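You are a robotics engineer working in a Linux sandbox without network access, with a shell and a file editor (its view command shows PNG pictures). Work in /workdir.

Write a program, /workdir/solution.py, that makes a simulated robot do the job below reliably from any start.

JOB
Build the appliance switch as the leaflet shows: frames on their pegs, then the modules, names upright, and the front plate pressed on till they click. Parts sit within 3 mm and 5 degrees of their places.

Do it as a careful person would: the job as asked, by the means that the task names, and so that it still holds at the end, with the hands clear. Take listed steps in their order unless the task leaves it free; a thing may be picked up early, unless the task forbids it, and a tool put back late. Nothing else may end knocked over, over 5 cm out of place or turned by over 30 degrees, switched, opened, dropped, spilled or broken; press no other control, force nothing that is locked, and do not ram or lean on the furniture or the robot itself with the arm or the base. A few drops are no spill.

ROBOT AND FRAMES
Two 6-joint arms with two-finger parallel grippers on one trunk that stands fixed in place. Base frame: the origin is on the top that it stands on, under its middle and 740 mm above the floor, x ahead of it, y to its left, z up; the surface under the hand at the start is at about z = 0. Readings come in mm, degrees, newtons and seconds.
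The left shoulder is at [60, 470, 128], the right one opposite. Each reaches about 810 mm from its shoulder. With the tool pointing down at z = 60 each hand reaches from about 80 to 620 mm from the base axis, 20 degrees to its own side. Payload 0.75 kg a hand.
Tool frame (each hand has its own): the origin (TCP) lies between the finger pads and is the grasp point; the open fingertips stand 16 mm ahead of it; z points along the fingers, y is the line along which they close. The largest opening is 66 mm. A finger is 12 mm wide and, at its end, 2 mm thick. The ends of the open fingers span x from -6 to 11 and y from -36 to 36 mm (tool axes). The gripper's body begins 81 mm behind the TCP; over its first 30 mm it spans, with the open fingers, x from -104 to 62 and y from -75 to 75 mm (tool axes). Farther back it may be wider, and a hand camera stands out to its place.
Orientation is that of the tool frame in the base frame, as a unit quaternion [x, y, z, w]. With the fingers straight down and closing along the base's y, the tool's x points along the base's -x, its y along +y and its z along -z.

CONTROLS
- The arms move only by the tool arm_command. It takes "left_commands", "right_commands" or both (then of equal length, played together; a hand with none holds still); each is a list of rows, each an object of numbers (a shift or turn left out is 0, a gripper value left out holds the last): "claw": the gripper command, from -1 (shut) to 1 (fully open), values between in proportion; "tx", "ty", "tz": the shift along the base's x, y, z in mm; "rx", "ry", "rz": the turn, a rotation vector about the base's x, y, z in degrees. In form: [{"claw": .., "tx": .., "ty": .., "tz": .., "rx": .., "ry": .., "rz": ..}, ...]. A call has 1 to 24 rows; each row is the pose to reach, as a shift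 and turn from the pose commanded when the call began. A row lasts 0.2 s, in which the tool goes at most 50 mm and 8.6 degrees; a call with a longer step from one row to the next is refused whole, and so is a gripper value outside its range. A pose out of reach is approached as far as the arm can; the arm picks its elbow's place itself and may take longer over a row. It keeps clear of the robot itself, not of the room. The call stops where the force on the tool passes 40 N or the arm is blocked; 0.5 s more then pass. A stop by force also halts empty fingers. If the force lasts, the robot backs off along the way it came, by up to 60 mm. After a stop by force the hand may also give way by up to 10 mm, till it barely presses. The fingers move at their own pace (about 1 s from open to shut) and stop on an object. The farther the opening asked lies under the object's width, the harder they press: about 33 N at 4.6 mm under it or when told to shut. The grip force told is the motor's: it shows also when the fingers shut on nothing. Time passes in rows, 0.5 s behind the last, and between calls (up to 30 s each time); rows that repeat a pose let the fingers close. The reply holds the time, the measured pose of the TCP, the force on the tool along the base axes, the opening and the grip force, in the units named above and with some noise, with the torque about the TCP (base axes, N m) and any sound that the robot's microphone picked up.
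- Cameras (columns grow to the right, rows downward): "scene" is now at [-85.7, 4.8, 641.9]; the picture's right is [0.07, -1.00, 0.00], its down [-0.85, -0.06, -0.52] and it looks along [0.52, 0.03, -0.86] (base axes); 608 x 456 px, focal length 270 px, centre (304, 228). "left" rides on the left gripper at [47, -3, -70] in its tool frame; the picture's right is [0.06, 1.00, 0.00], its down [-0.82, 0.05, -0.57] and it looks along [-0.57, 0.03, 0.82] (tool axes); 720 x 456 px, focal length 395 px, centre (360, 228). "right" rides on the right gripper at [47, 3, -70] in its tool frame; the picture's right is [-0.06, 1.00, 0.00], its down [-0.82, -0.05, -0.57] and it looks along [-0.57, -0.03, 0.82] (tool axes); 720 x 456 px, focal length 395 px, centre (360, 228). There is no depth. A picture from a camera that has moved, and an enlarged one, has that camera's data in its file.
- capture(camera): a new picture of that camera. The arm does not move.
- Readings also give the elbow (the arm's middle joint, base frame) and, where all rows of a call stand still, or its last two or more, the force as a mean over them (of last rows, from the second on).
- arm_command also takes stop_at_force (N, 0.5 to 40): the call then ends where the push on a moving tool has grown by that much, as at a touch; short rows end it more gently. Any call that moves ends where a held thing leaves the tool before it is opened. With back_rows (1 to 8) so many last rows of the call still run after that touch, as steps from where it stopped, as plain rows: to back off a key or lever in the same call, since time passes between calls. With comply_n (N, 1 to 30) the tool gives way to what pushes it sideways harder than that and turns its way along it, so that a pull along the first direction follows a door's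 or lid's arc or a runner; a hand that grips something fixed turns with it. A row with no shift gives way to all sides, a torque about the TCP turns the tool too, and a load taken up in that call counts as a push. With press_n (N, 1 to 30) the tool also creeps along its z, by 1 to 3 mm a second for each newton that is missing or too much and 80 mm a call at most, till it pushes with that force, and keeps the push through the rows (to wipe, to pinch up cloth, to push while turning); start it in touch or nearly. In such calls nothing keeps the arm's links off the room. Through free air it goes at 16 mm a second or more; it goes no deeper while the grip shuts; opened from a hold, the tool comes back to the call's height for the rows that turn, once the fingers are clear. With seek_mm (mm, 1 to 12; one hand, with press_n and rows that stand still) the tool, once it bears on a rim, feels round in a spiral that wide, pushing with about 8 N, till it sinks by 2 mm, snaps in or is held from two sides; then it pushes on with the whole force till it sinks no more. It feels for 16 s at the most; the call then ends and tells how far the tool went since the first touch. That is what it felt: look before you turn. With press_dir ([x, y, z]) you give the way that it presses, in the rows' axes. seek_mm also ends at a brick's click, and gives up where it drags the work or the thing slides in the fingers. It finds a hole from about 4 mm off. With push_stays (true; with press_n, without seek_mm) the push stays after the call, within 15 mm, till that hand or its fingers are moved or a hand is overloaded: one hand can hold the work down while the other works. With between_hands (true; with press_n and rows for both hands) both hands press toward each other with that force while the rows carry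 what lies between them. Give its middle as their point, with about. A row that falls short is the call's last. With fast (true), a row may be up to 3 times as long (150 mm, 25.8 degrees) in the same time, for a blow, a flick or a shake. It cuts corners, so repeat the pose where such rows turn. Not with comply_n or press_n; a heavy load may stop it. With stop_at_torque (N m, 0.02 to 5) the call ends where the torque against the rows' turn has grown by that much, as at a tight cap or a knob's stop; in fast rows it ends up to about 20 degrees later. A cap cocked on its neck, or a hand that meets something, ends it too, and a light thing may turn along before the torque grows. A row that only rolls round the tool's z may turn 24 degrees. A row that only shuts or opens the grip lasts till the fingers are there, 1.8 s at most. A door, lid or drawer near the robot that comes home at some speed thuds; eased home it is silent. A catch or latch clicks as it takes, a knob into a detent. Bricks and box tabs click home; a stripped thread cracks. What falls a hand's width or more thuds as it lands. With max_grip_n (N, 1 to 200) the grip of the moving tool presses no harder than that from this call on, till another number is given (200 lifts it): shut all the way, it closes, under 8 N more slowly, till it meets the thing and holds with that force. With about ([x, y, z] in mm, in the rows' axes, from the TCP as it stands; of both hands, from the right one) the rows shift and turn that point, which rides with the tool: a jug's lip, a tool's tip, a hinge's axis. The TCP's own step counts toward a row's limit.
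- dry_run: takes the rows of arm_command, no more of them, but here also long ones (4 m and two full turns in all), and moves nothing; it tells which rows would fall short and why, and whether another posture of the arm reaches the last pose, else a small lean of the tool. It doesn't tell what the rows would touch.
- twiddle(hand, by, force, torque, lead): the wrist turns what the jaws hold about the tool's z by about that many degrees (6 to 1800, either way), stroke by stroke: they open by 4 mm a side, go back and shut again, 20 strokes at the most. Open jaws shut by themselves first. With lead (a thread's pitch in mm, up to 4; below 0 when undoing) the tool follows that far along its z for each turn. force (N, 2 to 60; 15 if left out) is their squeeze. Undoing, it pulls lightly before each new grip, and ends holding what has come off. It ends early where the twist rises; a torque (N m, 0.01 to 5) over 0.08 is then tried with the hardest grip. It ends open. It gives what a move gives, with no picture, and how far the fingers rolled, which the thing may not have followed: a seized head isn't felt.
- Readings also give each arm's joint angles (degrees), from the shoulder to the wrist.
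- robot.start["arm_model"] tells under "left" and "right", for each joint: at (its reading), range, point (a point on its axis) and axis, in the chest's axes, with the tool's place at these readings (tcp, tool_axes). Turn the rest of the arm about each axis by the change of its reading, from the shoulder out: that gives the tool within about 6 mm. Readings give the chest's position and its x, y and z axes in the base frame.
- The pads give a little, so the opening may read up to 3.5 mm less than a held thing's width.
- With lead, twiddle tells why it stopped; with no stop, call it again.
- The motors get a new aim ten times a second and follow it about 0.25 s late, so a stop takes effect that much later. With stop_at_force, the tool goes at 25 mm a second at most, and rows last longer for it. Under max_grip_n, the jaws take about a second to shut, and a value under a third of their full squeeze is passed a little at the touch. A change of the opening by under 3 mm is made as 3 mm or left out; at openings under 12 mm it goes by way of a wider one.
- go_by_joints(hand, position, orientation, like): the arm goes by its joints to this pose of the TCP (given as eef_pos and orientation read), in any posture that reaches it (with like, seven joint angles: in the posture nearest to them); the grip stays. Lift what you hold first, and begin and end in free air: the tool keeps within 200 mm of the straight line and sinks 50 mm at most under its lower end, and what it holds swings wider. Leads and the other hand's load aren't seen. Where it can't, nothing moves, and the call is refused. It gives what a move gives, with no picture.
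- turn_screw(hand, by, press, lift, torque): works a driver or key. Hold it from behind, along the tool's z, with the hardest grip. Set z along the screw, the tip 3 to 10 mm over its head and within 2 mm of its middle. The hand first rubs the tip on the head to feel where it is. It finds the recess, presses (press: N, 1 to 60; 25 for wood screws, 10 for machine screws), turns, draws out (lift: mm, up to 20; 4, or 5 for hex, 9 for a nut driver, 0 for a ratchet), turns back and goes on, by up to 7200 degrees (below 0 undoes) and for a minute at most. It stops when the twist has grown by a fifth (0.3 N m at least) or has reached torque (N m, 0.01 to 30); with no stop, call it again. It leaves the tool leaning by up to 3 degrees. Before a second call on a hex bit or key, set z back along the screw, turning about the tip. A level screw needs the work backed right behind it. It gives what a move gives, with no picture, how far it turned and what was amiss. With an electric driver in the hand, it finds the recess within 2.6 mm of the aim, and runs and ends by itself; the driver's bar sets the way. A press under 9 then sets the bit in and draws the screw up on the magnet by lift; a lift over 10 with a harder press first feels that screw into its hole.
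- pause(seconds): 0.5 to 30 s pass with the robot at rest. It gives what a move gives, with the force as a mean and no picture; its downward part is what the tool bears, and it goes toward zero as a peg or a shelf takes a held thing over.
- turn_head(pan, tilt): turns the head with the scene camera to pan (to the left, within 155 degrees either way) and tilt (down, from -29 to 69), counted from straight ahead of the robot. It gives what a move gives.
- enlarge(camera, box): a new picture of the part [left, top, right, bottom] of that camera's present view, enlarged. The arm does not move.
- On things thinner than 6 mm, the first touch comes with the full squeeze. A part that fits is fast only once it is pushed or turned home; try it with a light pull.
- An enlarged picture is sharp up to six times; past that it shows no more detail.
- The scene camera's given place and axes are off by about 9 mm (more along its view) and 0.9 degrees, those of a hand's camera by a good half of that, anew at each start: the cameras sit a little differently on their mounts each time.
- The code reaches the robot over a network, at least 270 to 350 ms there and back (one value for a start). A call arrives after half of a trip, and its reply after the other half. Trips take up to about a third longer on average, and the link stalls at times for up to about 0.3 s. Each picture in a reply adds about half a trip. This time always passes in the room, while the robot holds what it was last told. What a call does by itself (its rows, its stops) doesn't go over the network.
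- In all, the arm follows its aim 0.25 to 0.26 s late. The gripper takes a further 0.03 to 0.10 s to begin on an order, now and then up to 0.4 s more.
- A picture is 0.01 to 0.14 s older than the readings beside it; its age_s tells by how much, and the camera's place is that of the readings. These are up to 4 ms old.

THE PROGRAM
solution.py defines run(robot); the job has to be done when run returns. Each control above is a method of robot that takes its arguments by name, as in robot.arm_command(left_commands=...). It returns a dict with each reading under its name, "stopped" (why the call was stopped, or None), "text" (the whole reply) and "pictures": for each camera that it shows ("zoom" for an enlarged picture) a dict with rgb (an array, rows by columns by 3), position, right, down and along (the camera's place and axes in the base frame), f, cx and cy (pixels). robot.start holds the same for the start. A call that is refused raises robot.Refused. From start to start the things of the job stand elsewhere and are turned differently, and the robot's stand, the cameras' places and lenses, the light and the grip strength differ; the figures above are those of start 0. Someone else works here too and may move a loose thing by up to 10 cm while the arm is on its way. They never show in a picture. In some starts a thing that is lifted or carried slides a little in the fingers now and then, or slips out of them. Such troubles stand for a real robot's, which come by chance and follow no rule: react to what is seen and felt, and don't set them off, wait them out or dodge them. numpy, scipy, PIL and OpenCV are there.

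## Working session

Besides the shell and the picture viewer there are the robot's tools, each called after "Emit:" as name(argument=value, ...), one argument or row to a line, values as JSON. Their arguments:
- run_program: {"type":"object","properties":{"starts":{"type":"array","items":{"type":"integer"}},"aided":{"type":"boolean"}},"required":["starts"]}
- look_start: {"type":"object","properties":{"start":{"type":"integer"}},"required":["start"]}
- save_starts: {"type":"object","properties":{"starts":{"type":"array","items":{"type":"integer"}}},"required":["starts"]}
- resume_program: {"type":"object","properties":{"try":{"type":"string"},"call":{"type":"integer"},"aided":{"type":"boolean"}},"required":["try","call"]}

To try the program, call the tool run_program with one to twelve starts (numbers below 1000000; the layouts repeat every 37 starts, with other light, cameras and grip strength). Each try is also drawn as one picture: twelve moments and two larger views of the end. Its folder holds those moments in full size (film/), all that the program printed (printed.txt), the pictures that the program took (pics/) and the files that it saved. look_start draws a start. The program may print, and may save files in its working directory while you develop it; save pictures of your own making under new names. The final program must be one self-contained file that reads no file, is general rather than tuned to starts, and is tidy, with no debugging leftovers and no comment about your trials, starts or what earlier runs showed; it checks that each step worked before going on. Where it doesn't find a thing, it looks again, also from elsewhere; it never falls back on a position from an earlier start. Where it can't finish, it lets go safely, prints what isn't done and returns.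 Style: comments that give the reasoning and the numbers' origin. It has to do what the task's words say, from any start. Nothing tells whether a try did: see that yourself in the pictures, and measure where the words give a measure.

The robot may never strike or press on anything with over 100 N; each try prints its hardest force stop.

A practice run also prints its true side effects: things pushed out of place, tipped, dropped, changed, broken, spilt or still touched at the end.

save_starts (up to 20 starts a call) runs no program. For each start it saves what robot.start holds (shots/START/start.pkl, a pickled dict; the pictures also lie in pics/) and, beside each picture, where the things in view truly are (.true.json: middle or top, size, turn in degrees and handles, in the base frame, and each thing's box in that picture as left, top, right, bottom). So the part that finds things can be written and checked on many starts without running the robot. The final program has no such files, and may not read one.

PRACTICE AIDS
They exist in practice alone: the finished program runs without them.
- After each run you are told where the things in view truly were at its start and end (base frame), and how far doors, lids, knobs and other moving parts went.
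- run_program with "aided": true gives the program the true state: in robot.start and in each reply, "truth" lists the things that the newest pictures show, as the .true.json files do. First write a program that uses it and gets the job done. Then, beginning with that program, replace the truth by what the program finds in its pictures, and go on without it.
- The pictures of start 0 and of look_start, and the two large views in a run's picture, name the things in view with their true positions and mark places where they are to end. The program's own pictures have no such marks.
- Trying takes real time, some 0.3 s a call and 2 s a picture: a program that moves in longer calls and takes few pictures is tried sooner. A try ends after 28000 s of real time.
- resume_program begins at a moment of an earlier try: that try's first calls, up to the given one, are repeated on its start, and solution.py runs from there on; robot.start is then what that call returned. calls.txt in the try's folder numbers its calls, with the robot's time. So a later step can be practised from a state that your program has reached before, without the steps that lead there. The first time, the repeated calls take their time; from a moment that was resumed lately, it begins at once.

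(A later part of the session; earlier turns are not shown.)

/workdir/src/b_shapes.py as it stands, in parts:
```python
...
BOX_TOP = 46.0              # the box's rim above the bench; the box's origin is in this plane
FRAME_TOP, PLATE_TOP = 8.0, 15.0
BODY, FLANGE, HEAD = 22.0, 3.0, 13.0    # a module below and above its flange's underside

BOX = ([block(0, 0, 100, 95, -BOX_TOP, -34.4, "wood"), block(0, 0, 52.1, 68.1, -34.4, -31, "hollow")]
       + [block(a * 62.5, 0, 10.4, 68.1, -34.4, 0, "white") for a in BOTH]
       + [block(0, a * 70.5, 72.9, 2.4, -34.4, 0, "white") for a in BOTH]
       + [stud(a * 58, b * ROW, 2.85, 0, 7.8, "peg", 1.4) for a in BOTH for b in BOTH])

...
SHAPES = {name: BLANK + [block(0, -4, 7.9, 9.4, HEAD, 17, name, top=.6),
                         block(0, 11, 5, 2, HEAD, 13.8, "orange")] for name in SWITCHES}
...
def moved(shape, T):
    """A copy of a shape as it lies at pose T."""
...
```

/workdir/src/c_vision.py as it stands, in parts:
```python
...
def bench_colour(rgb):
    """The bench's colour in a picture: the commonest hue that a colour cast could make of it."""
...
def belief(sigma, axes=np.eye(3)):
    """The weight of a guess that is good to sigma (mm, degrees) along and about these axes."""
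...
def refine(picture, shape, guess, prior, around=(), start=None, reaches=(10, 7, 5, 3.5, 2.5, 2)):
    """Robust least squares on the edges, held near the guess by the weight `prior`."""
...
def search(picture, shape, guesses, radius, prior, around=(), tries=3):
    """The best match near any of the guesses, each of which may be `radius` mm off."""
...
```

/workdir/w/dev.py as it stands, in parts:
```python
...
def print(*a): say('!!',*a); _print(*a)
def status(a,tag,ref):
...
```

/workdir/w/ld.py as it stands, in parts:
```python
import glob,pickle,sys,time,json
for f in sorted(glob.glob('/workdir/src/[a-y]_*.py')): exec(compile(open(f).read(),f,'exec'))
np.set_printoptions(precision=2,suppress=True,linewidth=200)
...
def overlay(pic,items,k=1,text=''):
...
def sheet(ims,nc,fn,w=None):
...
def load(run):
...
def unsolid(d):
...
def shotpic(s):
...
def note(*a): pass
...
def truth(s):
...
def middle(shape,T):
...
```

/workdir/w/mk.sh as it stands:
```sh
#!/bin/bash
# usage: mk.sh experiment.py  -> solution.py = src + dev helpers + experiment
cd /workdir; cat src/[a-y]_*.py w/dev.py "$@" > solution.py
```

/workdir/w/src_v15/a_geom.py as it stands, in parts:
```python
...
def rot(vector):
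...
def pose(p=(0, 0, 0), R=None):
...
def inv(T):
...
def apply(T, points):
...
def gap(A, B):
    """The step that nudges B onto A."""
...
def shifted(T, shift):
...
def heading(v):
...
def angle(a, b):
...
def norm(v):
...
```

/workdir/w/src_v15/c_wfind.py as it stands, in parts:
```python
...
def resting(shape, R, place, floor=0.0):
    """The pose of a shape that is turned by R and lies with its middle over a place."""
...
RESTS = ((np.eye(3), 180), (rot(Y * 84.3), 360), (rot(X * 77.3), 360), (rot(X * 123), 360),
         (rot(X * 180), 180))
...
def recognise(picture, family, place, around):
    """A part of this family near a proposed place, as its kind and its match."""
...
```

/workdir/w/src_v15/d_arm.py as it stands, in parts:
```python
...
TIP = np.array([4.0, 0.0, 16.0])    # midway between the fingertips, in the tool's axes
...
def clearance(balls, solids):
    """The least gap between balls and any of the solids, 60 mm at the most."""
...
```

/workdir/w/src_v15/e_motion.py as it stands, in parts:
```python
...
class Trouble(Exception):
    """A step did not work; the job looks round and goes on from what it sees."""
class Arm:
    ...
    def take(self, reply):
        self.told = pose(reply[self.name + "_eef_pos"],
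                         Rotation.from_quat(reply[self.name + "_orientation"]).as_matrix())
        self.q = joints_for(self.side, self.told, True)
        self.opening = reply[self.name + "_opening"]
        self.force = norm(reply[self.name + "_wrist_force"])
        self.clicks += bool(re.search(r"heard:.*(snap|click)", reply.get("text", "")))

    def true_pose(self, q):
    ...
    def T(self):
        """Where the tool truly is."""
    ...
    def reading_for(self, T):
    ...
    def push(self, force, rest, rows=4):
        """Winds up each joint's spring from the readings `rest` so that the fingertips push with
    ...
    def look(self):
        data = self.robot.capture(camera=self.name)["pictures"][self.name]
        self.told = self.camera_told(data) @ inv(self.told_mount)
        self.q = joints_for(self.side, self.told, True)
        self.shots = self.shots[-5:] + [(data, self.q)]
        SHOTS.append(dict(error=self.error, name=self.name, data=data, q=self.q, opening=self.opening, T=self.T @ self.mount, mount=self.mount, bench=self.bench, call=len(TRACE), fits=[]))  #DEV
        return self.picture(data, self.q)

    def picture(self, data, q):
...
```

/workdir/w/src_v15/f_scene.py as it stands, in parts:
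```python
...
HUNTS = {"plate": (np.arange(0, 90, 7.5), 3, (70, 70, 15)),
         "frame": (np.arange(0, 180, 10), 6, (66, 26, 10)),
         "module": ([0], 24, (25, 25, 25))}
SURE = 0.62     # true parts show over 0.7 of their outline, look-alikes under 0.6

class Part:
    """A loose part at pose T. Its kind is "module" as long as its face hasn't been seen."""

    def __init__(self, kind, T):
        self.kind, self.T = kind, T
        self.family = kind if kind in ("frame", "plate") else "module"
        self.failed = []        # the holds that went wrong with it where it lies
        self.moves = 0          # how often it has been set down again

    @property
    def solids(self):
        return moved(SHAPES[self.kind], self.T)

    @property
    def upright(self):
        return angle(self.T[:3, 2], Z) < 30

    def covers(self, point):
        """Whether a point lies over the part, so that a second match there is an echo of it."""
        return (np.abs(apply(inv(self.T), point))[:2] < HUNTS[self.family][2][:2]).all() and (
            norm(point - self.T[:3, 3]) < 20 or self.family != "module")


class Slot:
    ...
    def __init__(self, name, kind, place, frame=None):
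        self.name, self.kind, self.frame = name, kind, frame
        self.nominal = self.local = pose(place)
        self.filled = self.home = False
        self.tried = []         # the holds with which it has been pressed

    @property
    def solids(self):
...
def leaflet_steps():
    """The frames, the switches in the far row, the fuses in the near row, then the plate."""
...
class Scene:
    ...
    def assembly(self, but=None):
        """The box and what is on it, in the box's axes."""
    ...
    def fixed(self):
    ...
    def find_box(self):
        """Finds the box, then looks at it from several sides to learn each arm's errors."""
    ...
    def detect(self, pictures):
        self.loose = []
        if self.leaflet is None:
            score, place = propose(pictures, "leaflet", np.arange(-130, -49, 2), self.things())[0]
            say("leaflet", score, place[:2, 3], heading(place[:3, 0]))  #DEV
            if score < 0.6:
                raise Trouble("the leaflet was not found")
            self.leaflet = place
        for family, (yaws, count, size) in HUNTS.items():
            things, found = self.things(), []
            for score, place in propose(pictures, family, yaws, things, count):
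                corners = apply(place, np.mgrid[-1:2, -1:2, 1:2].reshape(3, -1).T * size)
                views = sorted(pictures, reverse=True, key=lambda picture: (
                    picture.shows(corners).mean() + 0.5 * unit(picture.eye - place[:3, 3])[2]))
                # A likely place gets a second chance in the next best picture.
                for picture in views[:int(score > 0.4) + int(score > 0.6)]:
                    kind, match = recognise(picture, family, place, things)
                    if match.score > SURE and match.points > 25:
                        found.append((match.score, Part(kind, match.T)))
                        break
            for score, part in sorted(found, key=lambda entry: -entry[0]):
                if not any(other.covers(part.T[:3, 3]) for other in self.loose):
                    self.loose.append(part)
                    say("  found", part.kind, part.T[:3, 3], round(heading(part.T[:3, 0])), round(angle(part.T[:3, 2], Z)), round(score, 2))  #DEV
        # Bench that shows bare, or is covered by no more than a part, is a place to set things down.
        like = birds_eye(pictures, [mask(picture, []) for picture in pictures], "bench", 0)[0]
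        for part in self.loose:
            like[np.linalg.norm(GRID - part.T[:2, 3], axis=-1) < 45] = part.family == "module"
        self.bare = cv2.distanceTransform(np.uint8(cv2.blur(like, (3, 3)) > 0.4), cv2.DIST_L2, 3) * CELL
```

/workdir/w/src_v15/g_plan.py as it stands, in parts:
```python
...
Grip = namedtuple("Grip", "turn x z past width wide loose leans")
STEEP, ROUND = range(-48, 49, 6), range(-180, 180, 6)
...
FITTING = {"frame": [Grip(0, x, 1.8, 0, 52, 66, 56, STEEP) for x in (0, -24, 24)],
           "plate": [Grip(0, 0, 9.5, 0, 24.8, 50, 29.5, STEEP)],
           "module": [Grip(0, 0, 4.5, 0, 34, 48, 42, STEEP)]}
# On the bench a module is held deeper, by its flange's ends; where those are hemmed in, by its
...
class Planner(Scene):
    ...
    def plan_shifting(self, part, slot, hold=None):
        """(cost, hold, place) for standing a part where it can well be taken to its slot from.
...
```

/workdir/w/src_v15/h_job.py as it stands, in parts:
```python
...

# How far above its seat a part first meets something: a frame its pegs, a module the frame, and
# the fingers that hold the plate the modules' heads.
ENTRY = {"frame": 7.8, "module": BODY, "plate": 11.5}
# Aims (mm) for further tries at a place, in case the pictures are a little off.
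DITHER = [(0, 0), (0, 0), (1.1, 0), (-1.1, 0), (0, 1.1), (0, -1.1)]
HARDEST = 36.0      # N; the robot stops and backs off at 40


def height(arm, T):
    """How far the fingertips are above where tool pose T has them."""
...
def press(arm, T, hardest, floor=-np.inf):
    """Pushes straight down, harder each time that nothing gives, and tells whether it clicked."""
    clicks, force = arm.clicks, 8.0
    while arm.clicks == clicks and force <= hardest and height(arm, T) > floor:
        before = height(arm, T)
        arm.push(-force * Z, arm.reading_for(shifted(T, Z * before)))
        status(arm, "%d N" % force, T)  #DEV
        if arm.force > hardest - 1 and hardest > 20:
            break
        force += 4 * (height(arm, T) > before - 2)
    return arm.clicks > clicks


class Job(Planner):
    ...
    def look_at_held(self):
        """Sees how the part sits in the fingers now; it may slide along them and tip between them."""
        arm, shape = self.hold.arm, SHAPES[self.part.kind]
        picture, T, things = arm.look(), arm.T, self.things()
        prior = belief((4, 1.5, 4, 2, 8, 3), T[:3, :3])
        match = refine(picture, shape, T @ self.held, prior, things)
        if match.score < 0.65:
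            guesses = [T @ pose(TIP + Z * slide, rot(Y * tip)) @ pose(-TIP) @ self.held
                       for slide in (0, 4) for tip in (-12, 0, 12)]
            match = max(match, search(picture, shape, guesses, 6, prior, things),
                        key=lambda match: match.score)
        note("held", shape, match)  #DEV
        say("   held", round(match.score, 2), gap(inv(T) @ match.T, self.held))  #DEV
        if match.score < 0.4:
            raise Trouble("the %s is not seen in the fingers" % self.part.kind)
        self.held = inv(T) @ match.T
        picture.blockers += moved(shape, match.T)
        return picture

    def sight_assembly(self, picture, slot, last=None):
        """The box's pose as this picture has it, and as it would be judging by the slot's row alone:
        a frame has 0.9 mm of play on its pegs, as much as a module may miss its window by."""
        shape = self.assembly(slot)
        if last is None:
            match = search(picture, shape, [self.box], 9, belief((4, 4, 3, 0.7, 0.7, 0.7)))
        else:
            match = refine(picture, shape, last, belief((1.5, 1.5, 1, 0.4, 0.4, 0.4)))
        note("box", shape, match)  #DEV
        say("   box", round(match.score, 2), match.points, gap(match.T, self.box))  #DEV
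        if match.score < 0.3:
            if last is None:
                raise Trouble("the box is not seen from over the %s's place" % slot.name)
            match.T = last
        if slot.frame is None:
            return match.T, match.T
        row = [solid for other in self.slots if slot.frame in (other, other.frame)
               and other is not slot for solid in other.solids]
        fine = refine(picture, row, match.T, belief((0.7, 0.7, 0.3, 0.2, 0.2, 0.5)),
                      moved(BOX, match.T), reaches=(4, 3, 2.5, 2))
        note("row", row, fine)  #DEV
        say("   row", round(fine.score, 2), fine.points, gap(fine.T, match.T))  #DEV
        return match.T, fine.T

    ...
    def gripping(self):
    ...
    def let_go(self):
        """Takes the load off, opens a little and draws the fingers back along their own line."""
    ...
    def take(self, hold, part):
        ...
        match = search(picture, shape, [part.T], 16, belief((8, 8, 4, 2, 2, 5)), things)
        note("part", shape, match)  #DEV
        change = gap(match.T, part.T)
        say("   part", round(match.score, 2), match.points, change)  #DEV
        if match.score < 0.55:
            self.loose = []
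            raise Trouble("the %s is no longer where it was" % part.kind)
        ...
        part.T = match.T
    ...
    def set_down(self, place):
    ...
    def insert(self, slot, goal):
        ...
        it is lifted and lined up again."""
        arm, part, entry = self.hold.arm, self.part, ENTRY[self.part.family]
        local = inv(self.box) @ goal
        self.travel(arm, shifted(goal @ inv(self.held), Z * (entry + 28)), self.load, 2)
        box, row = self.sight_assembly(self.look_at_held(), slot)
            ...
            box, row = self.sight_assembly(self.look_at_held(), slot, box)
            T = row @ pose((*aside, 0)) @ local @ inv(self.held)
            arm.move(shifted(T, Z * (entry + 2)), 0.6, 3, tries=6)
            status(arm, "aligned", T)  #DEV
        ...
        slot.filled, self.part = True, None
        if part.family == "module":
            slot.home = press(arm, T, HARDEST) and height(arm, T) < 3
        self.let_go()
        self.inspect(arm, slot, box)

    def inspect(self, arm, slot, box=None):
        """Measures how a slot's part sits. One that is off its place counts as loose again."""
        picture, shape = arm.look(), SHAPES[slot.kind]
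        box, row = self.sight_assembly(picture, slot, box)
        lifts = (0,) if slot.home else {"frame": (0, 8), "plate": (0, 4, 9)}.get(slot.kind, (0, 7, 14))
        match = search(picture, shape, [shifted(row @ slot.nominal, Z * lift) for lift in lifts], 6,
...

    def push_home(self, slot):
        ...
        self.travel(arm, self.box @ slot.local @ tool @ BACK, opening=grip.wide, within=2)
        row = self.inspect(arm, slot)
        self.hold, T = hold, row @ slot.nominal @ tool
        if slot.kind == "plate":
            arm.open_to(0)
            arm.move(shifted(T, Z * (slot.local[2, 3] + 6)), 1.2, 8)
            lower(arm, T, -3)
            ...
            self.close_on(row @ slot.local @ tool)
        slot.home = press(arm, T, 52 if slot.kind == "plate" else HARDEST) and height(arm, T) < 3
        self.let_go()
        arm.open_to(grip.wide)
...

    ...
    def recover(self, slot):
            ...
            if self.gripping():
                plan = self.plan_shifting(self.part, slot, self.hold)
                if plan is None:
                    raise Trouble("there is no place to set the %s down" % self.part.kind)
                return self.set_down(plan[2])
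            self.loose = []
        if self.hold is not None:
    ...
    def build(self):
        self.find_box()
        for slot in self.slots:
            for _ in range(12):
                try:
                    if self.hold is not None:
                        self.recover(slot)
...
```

```bash
cd /workdir; grep -n -B2 -A16 "#36$" runs/015_start2/log.txt | cut -c1-170; grep "found" runs/015_start2/log.txt | head -12; cat > w/t33.py <<'E'
exec(open('/workdir/w/ld.py').read())
L=load('015_start2'); s=L['shots'][36]; p=shotpic(s); t,sh,T,sc=s['fits'][0]; sh=[unsolid(d) for d in sh]
print(T)
for t in truth(2): print(t['name'],t['centre'],t['yaw'],t['tilt'])
ims=[overlay(p,[(sh,T)],1)]
for rest in (RESTS[1][0],):
    gs=[resting(sh,rot(Z*y)@rest,middle(sh,T)) for y in range(0,360,20)]
    m=search(p,sh,gs,25,belief((8,8,4,2,2,15)),tries=6); print(m.score,gap(m.T,T)); ims.append(overlay(p,[(sh,m.T)],1))
sheet(ims,2,'/workdir/w/a.png')
E
python3 w/t33.py
```

```text
86-   placed 0.85 204 [-0.5  0.   1.6 -1.8  0.   0.1] True  #35
87-black switch : module [ 283.7 -110.9   13.5] direct None shift (15.6, 'right', 34, 180, 48, array([ 124., -208.]), -90) call 138 shot 36
88:   part 0.46 164 [-5.4 11.6  7.9 -0.7  1.5  1.8]  #36
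89-!! black switch: the module is no longer where it was
90-  found plate [429.3 469.3   2.4] 30 0 0.74
91-  found blue [ 376.8 -345.6   26.2] -91 1 0.9
92-  found fuse [ 141.8 -309.6   24.5] 71 0 0.86
93-  found fuse [ 197.4 -235.3   23.8] 58 1 0.86
94-  found green [ 356.2 -174.6   21.1] -93 0 0.85
95-  found module [ 190.4 -150.1   13.4] 49 83 0.84
96-  found module [ 278.1 -104.3   17.3] -80 85 0.8
97-  found module [ 362.8 -112.4   14.7] 66 83 0.7
98-black switch : module [ 278.1 -104.3   17.3] direct None shift (9.2, 'right', 45, 0, -48, array([  88., -172.]), 0) call 157 shot 48
99-   part 0.81 152 [ 1.6  0.3 -3.6 -1.2 -0.1 -0.6]  #48
100-     at grasp [ 0.1  0.7 -0.1 -0.   0.1 -0.2] F [4.8, 5.6, -2.1] o57.8 c164 
101-     shut [-0.6  0.3 -0.1 -0.1  0.1 -0. ] F [4.1, 3.9, 1.0] o43.9 c165 
102-   held 0.66 [ 0.6 -0.   0.2 -0.2 -0.3  0.3]  #49
103-   held 0.81 [ 0.   0.  -0.1 -0.2 -0.2 -0.1]  #50
104-     down [ 0.1  1.   5.4  0.1 -0.1  0.2] F [1.9, -2.8, 2.3] o43.9 c172 
  found plate [428.4 468.2   2.2] 30 0 0.73
  found frame [143.7 155.6  -1.5] 64 2 0.92
  found frame [280.9 266.8   9.5] 90 1 0.82
  found fuse [ 141.7 -308.2   23.8] 71 1 0.89
  found fuse [ 197.2 -234.1   23.7] 58 1 0.87
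  found red [ 345.5 -229.    26.3] -79 0 0.86
  found module [ 190.  -150.3   16.1] 47 82 0.85
  found green [ 357.9 -175.3   27.3] -92 1 0.82
  found blue [ 375.9 -344.4   26. ] -91 0 0.81
  found module [ 361.1 -113.7   15.6] 70 83 0.79
  found module [ 283.7 -110.9   13.5] 85 79 0.66
  found plate [429.3 469.3   2.4] 30 0 0.74
[[ -0.02  -0.99  -0.14 278.3 ]
 [  0.18  -0.14   0.97 -99.38]
 [ -0.98  -0.01   0.18  21.35]
 [  0.     0.     0.     1.  ]]
grid frame [143.0, 152.0, 4.0] -115.0 0
grid frame [279.0, 266.0, 12.0] -88.0 0
red switch module [350.0, -229.0, 20.0] -78.0 0
fuse module [279.0, -99.0, 12.0] 99.0 84
black switch module [362.0, -115.0, 12.0] -106.0 84
fuse module [189.0, -154.0, 12.0] -133.0 84
blue switch module [382.0, -345.0, 20.0] -90.0 0
fuse module [202.0, -235.0, 18.0] -121.0 0
green switch module [362.0, -174.0, 20.0] -92.0 0
fuse module [148.0, -310.0, 18.0] -108.0 0
brass front plate [426.0, 473.0, 8.0] 31.0 0
grid switch leaflet [529.0, 12.0, 133.0] -86.0 0
insulating tape [640.0, -460.0, 10.0] -90.0 0
0.7405310120250723 [ -0.74  -2.62  -8.6   -0.39  -5.96 179.46]
```

View /workdir/w/a.png

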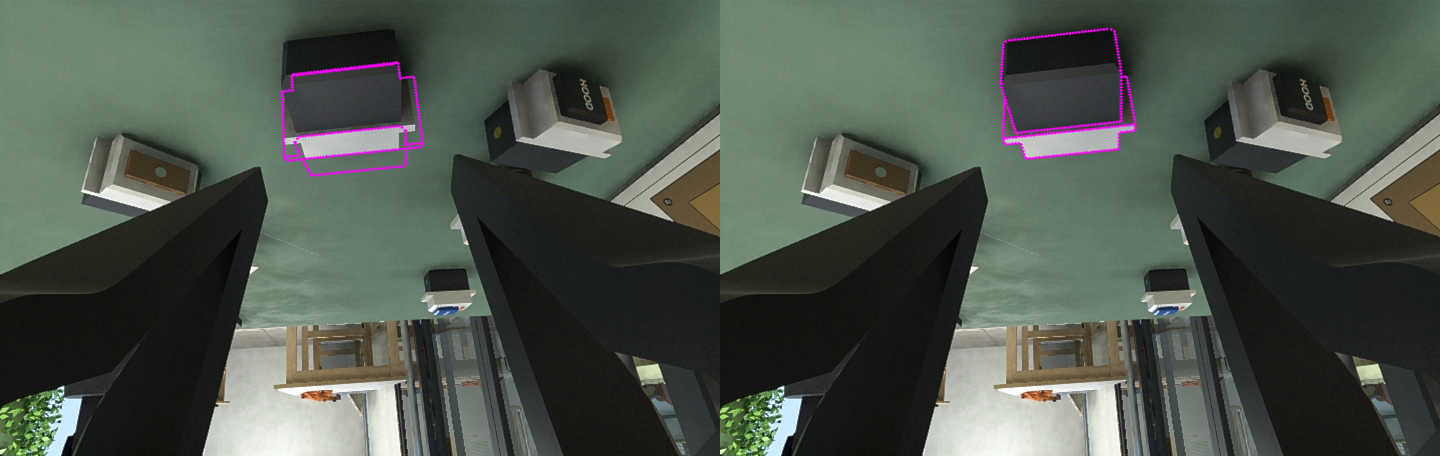

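```bash
cd /workdir; python3 - <<'E'
def sub(f,*pairs):
    f='/workdir/src/'+f; s=open(f).read()
    for a,b in zip(pairs[::2],pairs[1::2]):
        assert s.count(a)==1,(f,a,s.count(a)); s=s.replace(a,b)
    open(f,'w').write(s)
open('/workdir/w/sub.py','w').write('''def sub(f,*pairs):
    f='/workdir/src/'+f; s=open(f).read()
    for a,b in zip(pairs[::2],pairs[1::2]):
        assert s.count(a)==1,(f,a,s.count(a)); s=s.replace(a,b)
    open(f,'w').write(s)
''')
sub('e_motion.py',
'''        self.clicks += bool(re.search(r"heard:.*(snap|click)", reply.get("text", "")))
''','''        self.listen(reply)

    def listen(self, reply):
        self.clicks += bool(re.search(r"heard:.*(snap|click)", reply.get("text", "")))
''',
'''        data = self.robot.capture(camera=self.name)["pictures"][self.name]
''','''        reply = self.robot.capture(camera=self.name)
        data = reply["pictures"][self.name]
        self.listen(reply)
''')
sub('f_scene.py',
'''        for family, (yaws, count, size) in HUNTS.items():
            things, found = self.things(), []
''','''        for family, (yaws, count, size) in HUNTS.items():
            if all(slot.filled for slot in self.slots if family_of(slot.kind) == family):
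                continue
            things, found = self.things(), []
''',
'''                    if match.score > SURE and match.points > 25:
''','''                    # The leaflet's drawings and edges can look like parts.
                    real = clearance(np.r_[match.T[:3, 3], 0][None], self.fixed()) > 8
                    if match.score > SURE and match.points > 25 and real:
''',
'''        self.family = kind if kind in ("frame", "plate") else "module"
''','''        self.family = family_of(kind)
''',
'''class Part:
''','''def family_of(kind):
    return kind if kind in ("frame", "plate") else "module"


class Part:
''')
sub('g_plan.py',
'''           "plate": [Grip(0, 0, 9.5, 0, 24.8, 50, 29.5, STEEP)],
''','''           "plate": [Grip(0, 0, 4, 0, 24.8, 50, 28.5, STEEP)],
''')
sub('h_job.py',
'''# How far above its seat a part first meets something: a frame its pegs, a module the frame, and
# the fingers that hold the plate the modules' heads.
ENTRY = {"frame": 7.8, "module": BODY, "plate": 11.5}
''','''''',
'''        if match.score < 0.4:
            raise Trouble("the %s is not seen in the fingers" % self.part.kind)
        self.held = inv(T) @ match.T
        picture.blockers += moved(shape, match.T)
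        return picture
''','''        if match.score > 0.42:
            self.held = inv(T) @ match.T
        elif not self.gripping():   # in the hand's shade a white part may well not show
            raise Trouble("the %s is not in the fingers" % self.part.kind)
        picture.blockers += moved(shape, T @ self.held)
        return picture

    def entry(self):
        """How far above its seat the held part first meets something: a frame its pegs, a module
        the frame, and the fingertips that reach through the plate the modules' heads."""
        if self.part.family == "plate":
            tips = apply(inv(self.held), [TIP - 5 * X, TIP + 5 * X])
            return FRAME_TOP + HEAD - tips[:, 2].min()
        return PEG if self.part.family == "frame" else BODY
''',
'''        arm, part, entry = self.hold.arm, self.part, ENTRY[self.part.family]
''','''        arm, part, entry = self.hold.arm, self.part, self.entry()
''',
'''            T = row @ pose((*aside, 0)) @ local @ inv(self.held)
''','''            T, entry = row @ pose((*aside, 0)) @ local @ inv(self.held), self.entry()
''',
'''        note("part", shape, match)  #DEV
        change = gap(match.T, part.T)
        say("   part", round(match.score, 2), match.points, change)  #DEV
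        if match.score < 0.55:
''','''        if match.score < SURE + 0.1:
            place = pose(part.T[:3, 3] * (1, 1, 0), rot(Z * heading(part.T[:3, 0])))
            kind, other = recognise(picture, part.family, place, things)
            say("   anew", kind, round(other.score, 2), round(match.score, 2))  #DEV
            if other.score > max(match.score + 0.08, SURE):
                part.kind, part.T = kind, other.T
                return False
        note("part", shape, match)  #DEV
        change = gap(match.T, part.T)
        say("   part", round(match.score, 2), match.points, change)  #DEV
        if match.score < 0.55:
''',
'''                plan = self.plan_shifting(self.part, slot, self.hold)
                if plan is None:
                    raise Trouble("there is no place to set the %s down" % self.part.kind)
                return self.set_down(plan[2])
''','''                plan = self.plan_shifting(self.part, slot, self.hold)
                return self.set_down(plan[2] if plan else self.part.T)
''',
'''        self.find_box()
''','''        self.find_box()
        if self.left.robot.start["t"] > 900:  #DEV
            for slot in self.slots[:10]: slot.filled = slot.home = True  #DEV
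''',
'''        for slot in self.slots:
            for _ in range(12):
''','''        for slot in self.slots:
            if slot.home: continue  #DEV
            for _ in range(12):
''')
sub('b_shapes.py',
'''FRAME_TOP, PLATE_TOP = 8.0, 15.0
''','''PEG, FRAME_TOP, PLATE_TOP = 7.8, 8.0, 15.0
''','''2.85, 0, 7.8, "peg"''','''2.85, 0, PEG, "peg"''')
E
cat > w/t19.py <<'E'
exec(open('/workdir/w/ld.py').read())
def fake(st):
    S=Planner.__new__(Planner); S.slots=leaflet_steps(); S.loose=[]
    return S
for run in sys.argv[1:]:
    L=load(run); st=int(run.split('start')[1])
    i=[k for k,s in enumerate(L['shots']) if any(f[0]=='part' for f in s.get('fits',[]))]; i=i[0] if i else len(L['shots'])
    sh=[s for s in L['shots'][:i] if not s.get('fits')][-12:]
    if run<'014':
      for h in('left','right'):
        b=np.median([bench_colour(s['data']['rgb']) for s in L['shots'] if s['name']==h],0)
        for s in sh:
            if s['name']==h: s['bench']=b
    S=fake(st); S.box=L['box']; S.leaflet=None; log=[]
    def say(*a): log.append(a)
    S.detect([shotpic(s) for s in sh]); tr=[t for t in truth(st) if t['name'].split()[-1] in('frame','module','plate')]
    out=[]
    for p,a in zip(S.loose,[a for a in log if a[0]=='  found']):
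        m=middle(SHAPES[p.kind],p.T); t=min(tr,key=lambda t:norm(m-t['centre']))
        out.append('%s%s %.2f'%(p.kind,'' if norm(m-t['centre'])<15 and (p.kind in t['name']) and abs(angle(p.T[:3,2],Z)-t['tilt'])<15 else '(BAD %s)'%m.round(),a[-1]))
    print(run,len(out),' '.join(out))
E
(python3 w/t19.py 013_start28 013_start30 013_start34 013_start4 013_start5 013_start9 > w/o1.txt & python3 w/t19.py 014_start0 015_start1 015_start2 015_start12 015_start35 > w/o2.txt; wait); cat w/o1.txt w/o2.txt; bash w/mk.sh
```

```text
013_start28 11 plate 0.79 frame 0.95 frame 0.87 fuse 0.91 fuse 0.87 black 0.84 red 0.83 blue 0.83 module 0.82 module 0.82 fuse 0.82
013_start30 11 plate 0.91 frame 0.86 frame 0.84 module 0.94 fuse 0.90 fuse 0.89 red 0.89 fuse 0.86 fuse 0.86 blue 0.85 module 0.80
013_start34 11 plate 0.73 frame 0.86 frame 0.79 fuse 0.85 fuse 0.85 blue 0.83 module 0.83 green 0.82 red 0.78 module 0.77 module 0.71
013_start4 11 plate 0.72 frame 0.94 frame 0.86 module 0.91 fuse 0.87 module 0.86 fuse 0.85 red 0.83 black 0.82 green 0.82 blue 0.79
013_start5 11 plate 0.86 frame 0.88 frame 0.81 module 0.89 green 0.88 fuse 0.85 black 0.84 fuse 0.84 blue 0.83 module 0.83 red 0.80
013_start9 11 plate 0.87 frame 0.94 frame 0.91 fuse 0.90 fuse 0.89 blue 0.88 fuse 0.87 black 0.86 green 0.82 fuse 0.82 module 0.75
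014_start0 11 plate 0.89 frame 0.93 frame 0.85 module 0.91 fuse 0.86 green 0.83 fuse 0.83 black 0.82 fuse 0.81 blue 0.79 red 0.75
015_start1 11 plate 0.84 frame 0.91 frame 0.86 module 0.89 module 0.88 module 0.87 fuse 0.84 green 0.80 red 0.77 module 0.75 module 0.75
015_start2 11 plate 0.91 frame 0.93 frame 0.80 fuse 0.90 fuse 0.86 module 0.84 red 0.84 green 0.80 blue 0.79 module 0.78 module(BAD [ 284. -116.   13.]) 0.64
015_start12 11 plate 0.82 frame 0.94 frame 0.84 module 0.91 fuse 0.91 fuse 0.91 green 0.89 black 0.88 fuse 0.87 module 0.86 blue 0.84
015_start35 11 plate 0.86 frame 0.93 frame 0.85 module 0.89 fuse 0.88 green 0.87 blue 0.84 black 0.83 red 0.82 module 0.76 module 0.75
```

```bash
cd /workdir; python3 - <<'E'
exec(open('w/sub.py').read())
sub('f_scene.py',
'''                        found.append((match.score, Part(kind, match.T)))
                        break
''','''                        found.append((match.score, Part(kind, match.T)))
                    if match.score > SURE + 0.1:
                        break
''')
E
bash w/mk.sh
```

```text
(no output)
```

Emit:
resume_program(
  try="015_start1",
  call=675,
)

```text
start 1: the program crashed; ended at 1353 s after 0 calls; force stops 0; side effects: none; picture: runs/016_start1/film.png
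truly, at the start (base frame, mm): grid frame middle [136.0, 190.0, 4.0], turned -91.0 degrees; grid frame middle [429.0, 266.0, 4.0], turned -82.0 degrees; red switch module middle [400.0, -241.0, 20.0], turned -88.0 degrees; fuse module middle [114.0, -25.0, 12.0], turned 117.0 degrees; black switch module middle [323.0, -117.0, 12.0], turned -78.0 degrees; fuse module middle [166.0, -121.0, 18.0], turned -110.0 degrees; blue switch module middle [331.0, -318.0, 12.0], turned -36.0 degrees; fuse module middle [213.0, -248.0, 18.0], turned -83.0 degrees; green switch module middle [409.0, -100.0, 20.0], turned -103.0 degrees; fuse module middle [175.0, -335.0, 12.0], turned -151.0 degrees; brass front plate middle [331.0, 490.0, 8.0], turned -83.0 degrees; grid switch leaflet middle [551.0, -31.0, 133.0], turned -92.0 degrees
truly, at the end (base frame, mm): grid frame middle [320.0, 40.0, 50.0], turned -90.0 degrees; grid frame middle [260.0, 40.0, 50.0], turned -90.0 degrees; red switch module middle [319.0, 77.0, 52.0], turned -90.0 degrees; fuse module middle [259.0, 27.0, 51.0], turned 90.0 degrees; black switch module middle [319.0, 52.0, 52.0], turned -90.0 degrees; fuse module middle [259.0, 77.0, 51.0], turned -90.0 degrees; blue switch module middle [319.0, 27.0, 52.0], turned -90.0 degrees; fuse module middle [259.0, 52.0, 51.0], turned -90.0 degrees; green switch module middle [319.0, 2.0, 52.0], turned -90.0 degrees; fuse module middle [259.0, 2.0, 51.0], turned 90.0 degrees; brass front plate middle [331.0, 490.0, 8.0], turned -83.0 degrees; grid switch leaflet middle [551.0, -31.0, 133.0], turned -92.0 degrees
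Traceback (most recent call last):
  File "solution.py", line 1649, in run
    job = Job(robot)
  File "solution.py", line 1365, in __init__
    super().__init__(robot)
    ~~~~~~~~~~~~~~~~^^^^^^^
  File "solution.py", line 1027, in __init__
    self.arms = self.left, self.right = Arm(robot, "left"), Arm(robot, "right")
                                        ~~~^^^^^^^^^^^^^^^
  File "solution.py", line 768, in __init__
    self.shots = [(robot.start["pictures"][name], self.q)]
                   ~~~~~~~~~~~~~~~~~~~~~~~^^^^^^
KeyError: 'left'
```

```bash
cd /workdir; cat >> w/dev.py <<'E'
def resumed(robot):
    if robot.start.get("t",0)>30:
        r=robot.arm_command(left_commands=[{"claw":1}],right_commands=[{"claw":1}])
        r=dict(r); r["pictures"]={n:robot.capture(camera=n)["pictures"][n] for n in("left","right")}
        robot.start=r
E
python3 - <<'E'
exec(open('/workdir/w/sub.py').read())
sub('h_job.py','''    job = Job(robot)
''','''    resumed(robot)  #DEV
    job = Job(robot)
''')
E
bash w/mk.sh
```

```text
(no output)
```

Emit:
resume_program(
  try="015_start1",
  call=675,
)

```text
start 1: the program ran to its end; ended at 1568 s after 100 calls; force stops 0; side effects: none; picture: runs/017_start1/film.png
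truly, at the start (base frame, mm): grid frame middle [136.0, 190.0, 4.0], turned -91.0 degrees; grid frame middle [429.0, 266.0, 4.0], turned -82.0 degrees; red switch module middle [400.0, -241.0, 20.0], turned -88.0 degrees; fuse module middle [114.0, -25.0, 12.0], turned 117.0 degrees; black switch module middle [323.0, -117.0, 12.0], turned -78.0 degrees; fuse module middle [166.0, -121.0, 18.0], turned -110.0 degrees; blue switch module middle [331.0, -318.0, 12.0], turned -36.0 degrees; fuse module middle [213.0, -248.0, 18.0], turned -83.0 degrees; green switch module middle [409.0, -100.0, 20.0], turned -103.0 degrees; fuse module middle [175.0, -335.0, 12.0], turned -151.0 degrees; brass front plate middle [331.0, 490.0, 8.0], turned -83.0 degrees; grid switch leaflet middle [551.0, -31.0, 133.0], turned -92.0 degrees
truly, at the end (base frame, mm): red switch module middle [319.0, 77.0, 52.0], turned -90.0 degrees; fuse module middle [259.0, 27.0, 51.0], turned 90.0 degrees; black switch module middle [319.0, 52.0, 52.0], turned -90.0 degrees; fuse module middle [259.0, 77.0, 51.0], turned -90.0 degrees; blue switch module middle [319.0, 27.0, 52.0], turned -90.0 degrees; fuse module middle [259.0, 52.0, 51.0], turned -90.0 degrees; green switch module middle [319.0, 2.0, 52.0], turned -90.0 degrees; fuse module middle [259.0, 2.0, 51.0], turned 90.0 degrees; brass front plate middle [290.0, 40.0, 54.0], turned -90.0 degrees
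The switch is built.
```

```bash
cd /workdir; cut -c1-170 runs/017_start1/log.txt
```

```text
box [290.3  41.   46. ] -89.84950447340854 n 6 worst 1.026669793177409 [-0.4 -0.5  0.4  1.9 -0.8 -0.9 -0.   0.   0.1 -0.2  0.6 -0. ] [-0.1 -0.4  0.   1.4 -1.1 -2.8  0.   
leaflet 0.9218179515084591 [456. -24.] -92.0
  found plate [330.6 489.6  -1.8] 97 0 0.84
front plate : plate [330.6 489.6  -1.8] direct (0.2, 'left', 180, 0) shift None call 24 shot 20
   part 0.83 444 [ 0.7 -1.7  2.5 -0.1 -0.6  0.3]  #20
     at grasp [ 0.2 -0.7 -0.4  0.3  0.1  0.1] F [1.2, 0.3, 3.4] o49.9 c30 
     shut [ 0.1 -0.6 -0.9 -0.1 -0.2 -0.2] F [-3.1, -1.5, 2.0] o23.9 c31 
   held 0.79 [ 0.7 -0.1 -1.6  0.2  0.3 -0.2]  #21
   held 0.66 [-0.1 -0.   0.  -0.   0.  -0.1]  #22
   box 0.56 861 [-0.6 -2.2  1.1 -0.  -0.6  0.1]  #22
   held 0.57 [ 0.2  0.1 -0.1  0.1 -0.   0.1]  #23
   box 0.47 786 [-0.5 -1.4  1.5 -0.  -0.7  0.8]  #23
     aligned [ 0.3 -0.2 21.3 -0.  -0.  -0. ] F [2.3, -4.3, 0.9] o23.9 c45 
   box 0.28 1701 [-0.2 -1.4  1.6 -0.  -0.7  0.5]  #24
   placed 0.82 219 [-0.7  0.7  1.3 -0.7  0.1 -0.7] False  #24
   box 0.31 1796 [-0.5 -1.4  1.7 -0.2  0.1  0.3]  #25
   placed 0.91 260 [-0.7  0.5  1.2  0.2  0.2 -0.3] False  #25
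     down [-0.1 -0.   2.5 -0.   0.1  0.1] F [3.1, -4.9, 1.0] o0.0 c56 
     down [-0.2 -1.1  1.2 -0.2 -0.1 -0.1] F [0.9, -2.0, 6.3] o0.0 c57 
     down [-0.2 -1.2  1.3 -0.3 -0.  -0.2] F [-2.9, 2.5, 8.0] o0.0 c58 
     down [-0.2 -1.3  1.2 -0.3 -0.  -0.1] F [1.0, -2.3, 7.8] o0.0 c59 
     8 N [-0.2 -1.   1.2 -0.3 -0.  -0.1] F [0.9, -0.5, 7.2] o0.0 c60 
     12 N [-0.3 -0.8  1.2 -0.3 -0.1 -0.1] F [-2.1, 3.5, 10.7] o0.0 c61 
     16 N [-0.3 -0.7  1.1 -0.3 -0.1 -0.1] F [1.4, -4.0, 18.3] o0.0 c62 
     20 N [-0.2 -0.7  1.1 -0.2 -0.1 -0.2] F [-0.7, -0.1, 20.4] o0.0 c63 
     24 N [-0.2 -0.6  1.  -0.2 -0.1 -0.2] F [0.8, -1.3, 24.7] o0.0 c64 
     28 N [-0.2 -1.   0.3 -0.3 -0.2 -0.2] F [0.2, -1.2, 26.8] o0.0 c65 ['heard: snap']
   box 0.35 1865 [-0.5 -1.   1.7 -0.1 -0.1  0.1]  #26
   placed 0.77 180 [-0.4  0.7 -0.   0.   0.1 -0. ] True  #26
```

```bash
cd /workdir; python3 - <<'E'
exec(open('/workdir/w/sub.py').read())
sub('f_scene.py','''        self.tried = []         # the holds with which it has been pressed
''','''        self.tried = []         # the holds with which it has been pressed
        self.clicks = 0         # how many clicks had been heard before the part went in
''')
sub('h_job.py',
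'''HARDEST = 36.0      # N; the robot stops and backs off at 40
''','''HARDEST = 37.0      # N; the robot stops and backs off at 40
''',
'''    """Pushes straight down, harder each time that nothing gives, and tells whether it clicked."""
    clicks, force = arm.clicks, 8.0
    while arm.clicks == clicks and force <= hardest and height(arm, T) > floor:
        before = height(arm, T)
        arm.push(-force * Z, arm.reading_for(shifted(T, Z * before)))
        status(arm, "%d N" % force, T)  #DEV
        if arm.force > hardest - 1 and hardest > 20:
            break
        force += 4 * (height(arm, T) > before - 2)
    return arm.clicks > clicks
''','''    """Pushes straight down till a click or a height, harder each time that nothing gives."""
    clicks, force = arm.clicks, 8.0
    while arm.clicks == clicks and force <= hardest and height(arm, T) > floor:
        before = height(arm, T)
        arm.push(-force * Z, arm.reading_for(shifted(T, Z * before)))
        status(arm, "%d N" % force, T)  #DEV
        if arm.force > HARDEST:
            break
        if height(arm, T) > before - 2:
            force += 4 if arm.force < HARDEST - 5 else 2
''',
'''    @property
    def load(self):
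''','''    @property
    def clicks(self):
        return self.left.clicks + self.right.clicks

    @property
    def load(self):
''',
'''        shape = self.assembly(slot)
        if last is None:
            match = search(picture, shape, [self.box], 9, belief((4, 4, 3, 0.7, 0.7, 0.7)))
        else:
            match = refine(picture, shape, last, belief((1.5, 1.5, 1, 0.4, 0.4, 0.4)))
''','''        shape, cover = self.assembly(slot), moved(slot.solids, self.box if last is None else last)
        if last is None:
            match = search(picture, shape, [self.box], 9, belief((4, 4, 3, 0.7, 0.7, 0.7)), cover)
        else:
            match = refine(picture, shape, last, belief((1.5, 1.5, 1, 0.4, 0.4, 0.4)), cover)
''',
'''                      moved(BOX, match.T), reaches=(4, 3, 2.5, 2))
''','''                      moved(BOX, match.T) + cover, reaches=(4, 3, 2.5, 2))
''',
'''        local = inv(self.box) @ goal
''','''        local, slot.clicks = inv(self.box) @ goal, self.clicks
''',
'''            slot.home = press(arm, T, HARDEST) and height(arm, T) < 3
        self.let_go()
''','''            press(arm, T, 48, -4)
        self.let_go()
''',
'''        box, row = self.sight_assembly(picture, slot, box)
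        lifts =''','''        slot.home = slot.kind != "frame" and self.clicks > slot.clicks
        box, row = self.sight_assembly(picture, slot, box)
        lifts =''',
'''        row = self.inspect(arm, slot)
        self.hold, T = hold, row @ slot.nominal @ tool
''','''        row = self.inspect(arm, slot)
        if slot.home:
            return
        self.hold, T = hold, row @ slot.nominal @ tool
''',
'''        slot.home = press(arm, T, 52 if slot.kind == "plate" else HARDEST) and height(arm, T) < 3
''','''        if self.clicks == slot.clicks:
            press(arm, T, 48, -4)
''',
'''        if part.family == "module":
            press(''','''        if part.family == "module" and self.clicks == slot.clicks:
            press(''')
E
bash w/mk.sh
```

```text
(no output)
```

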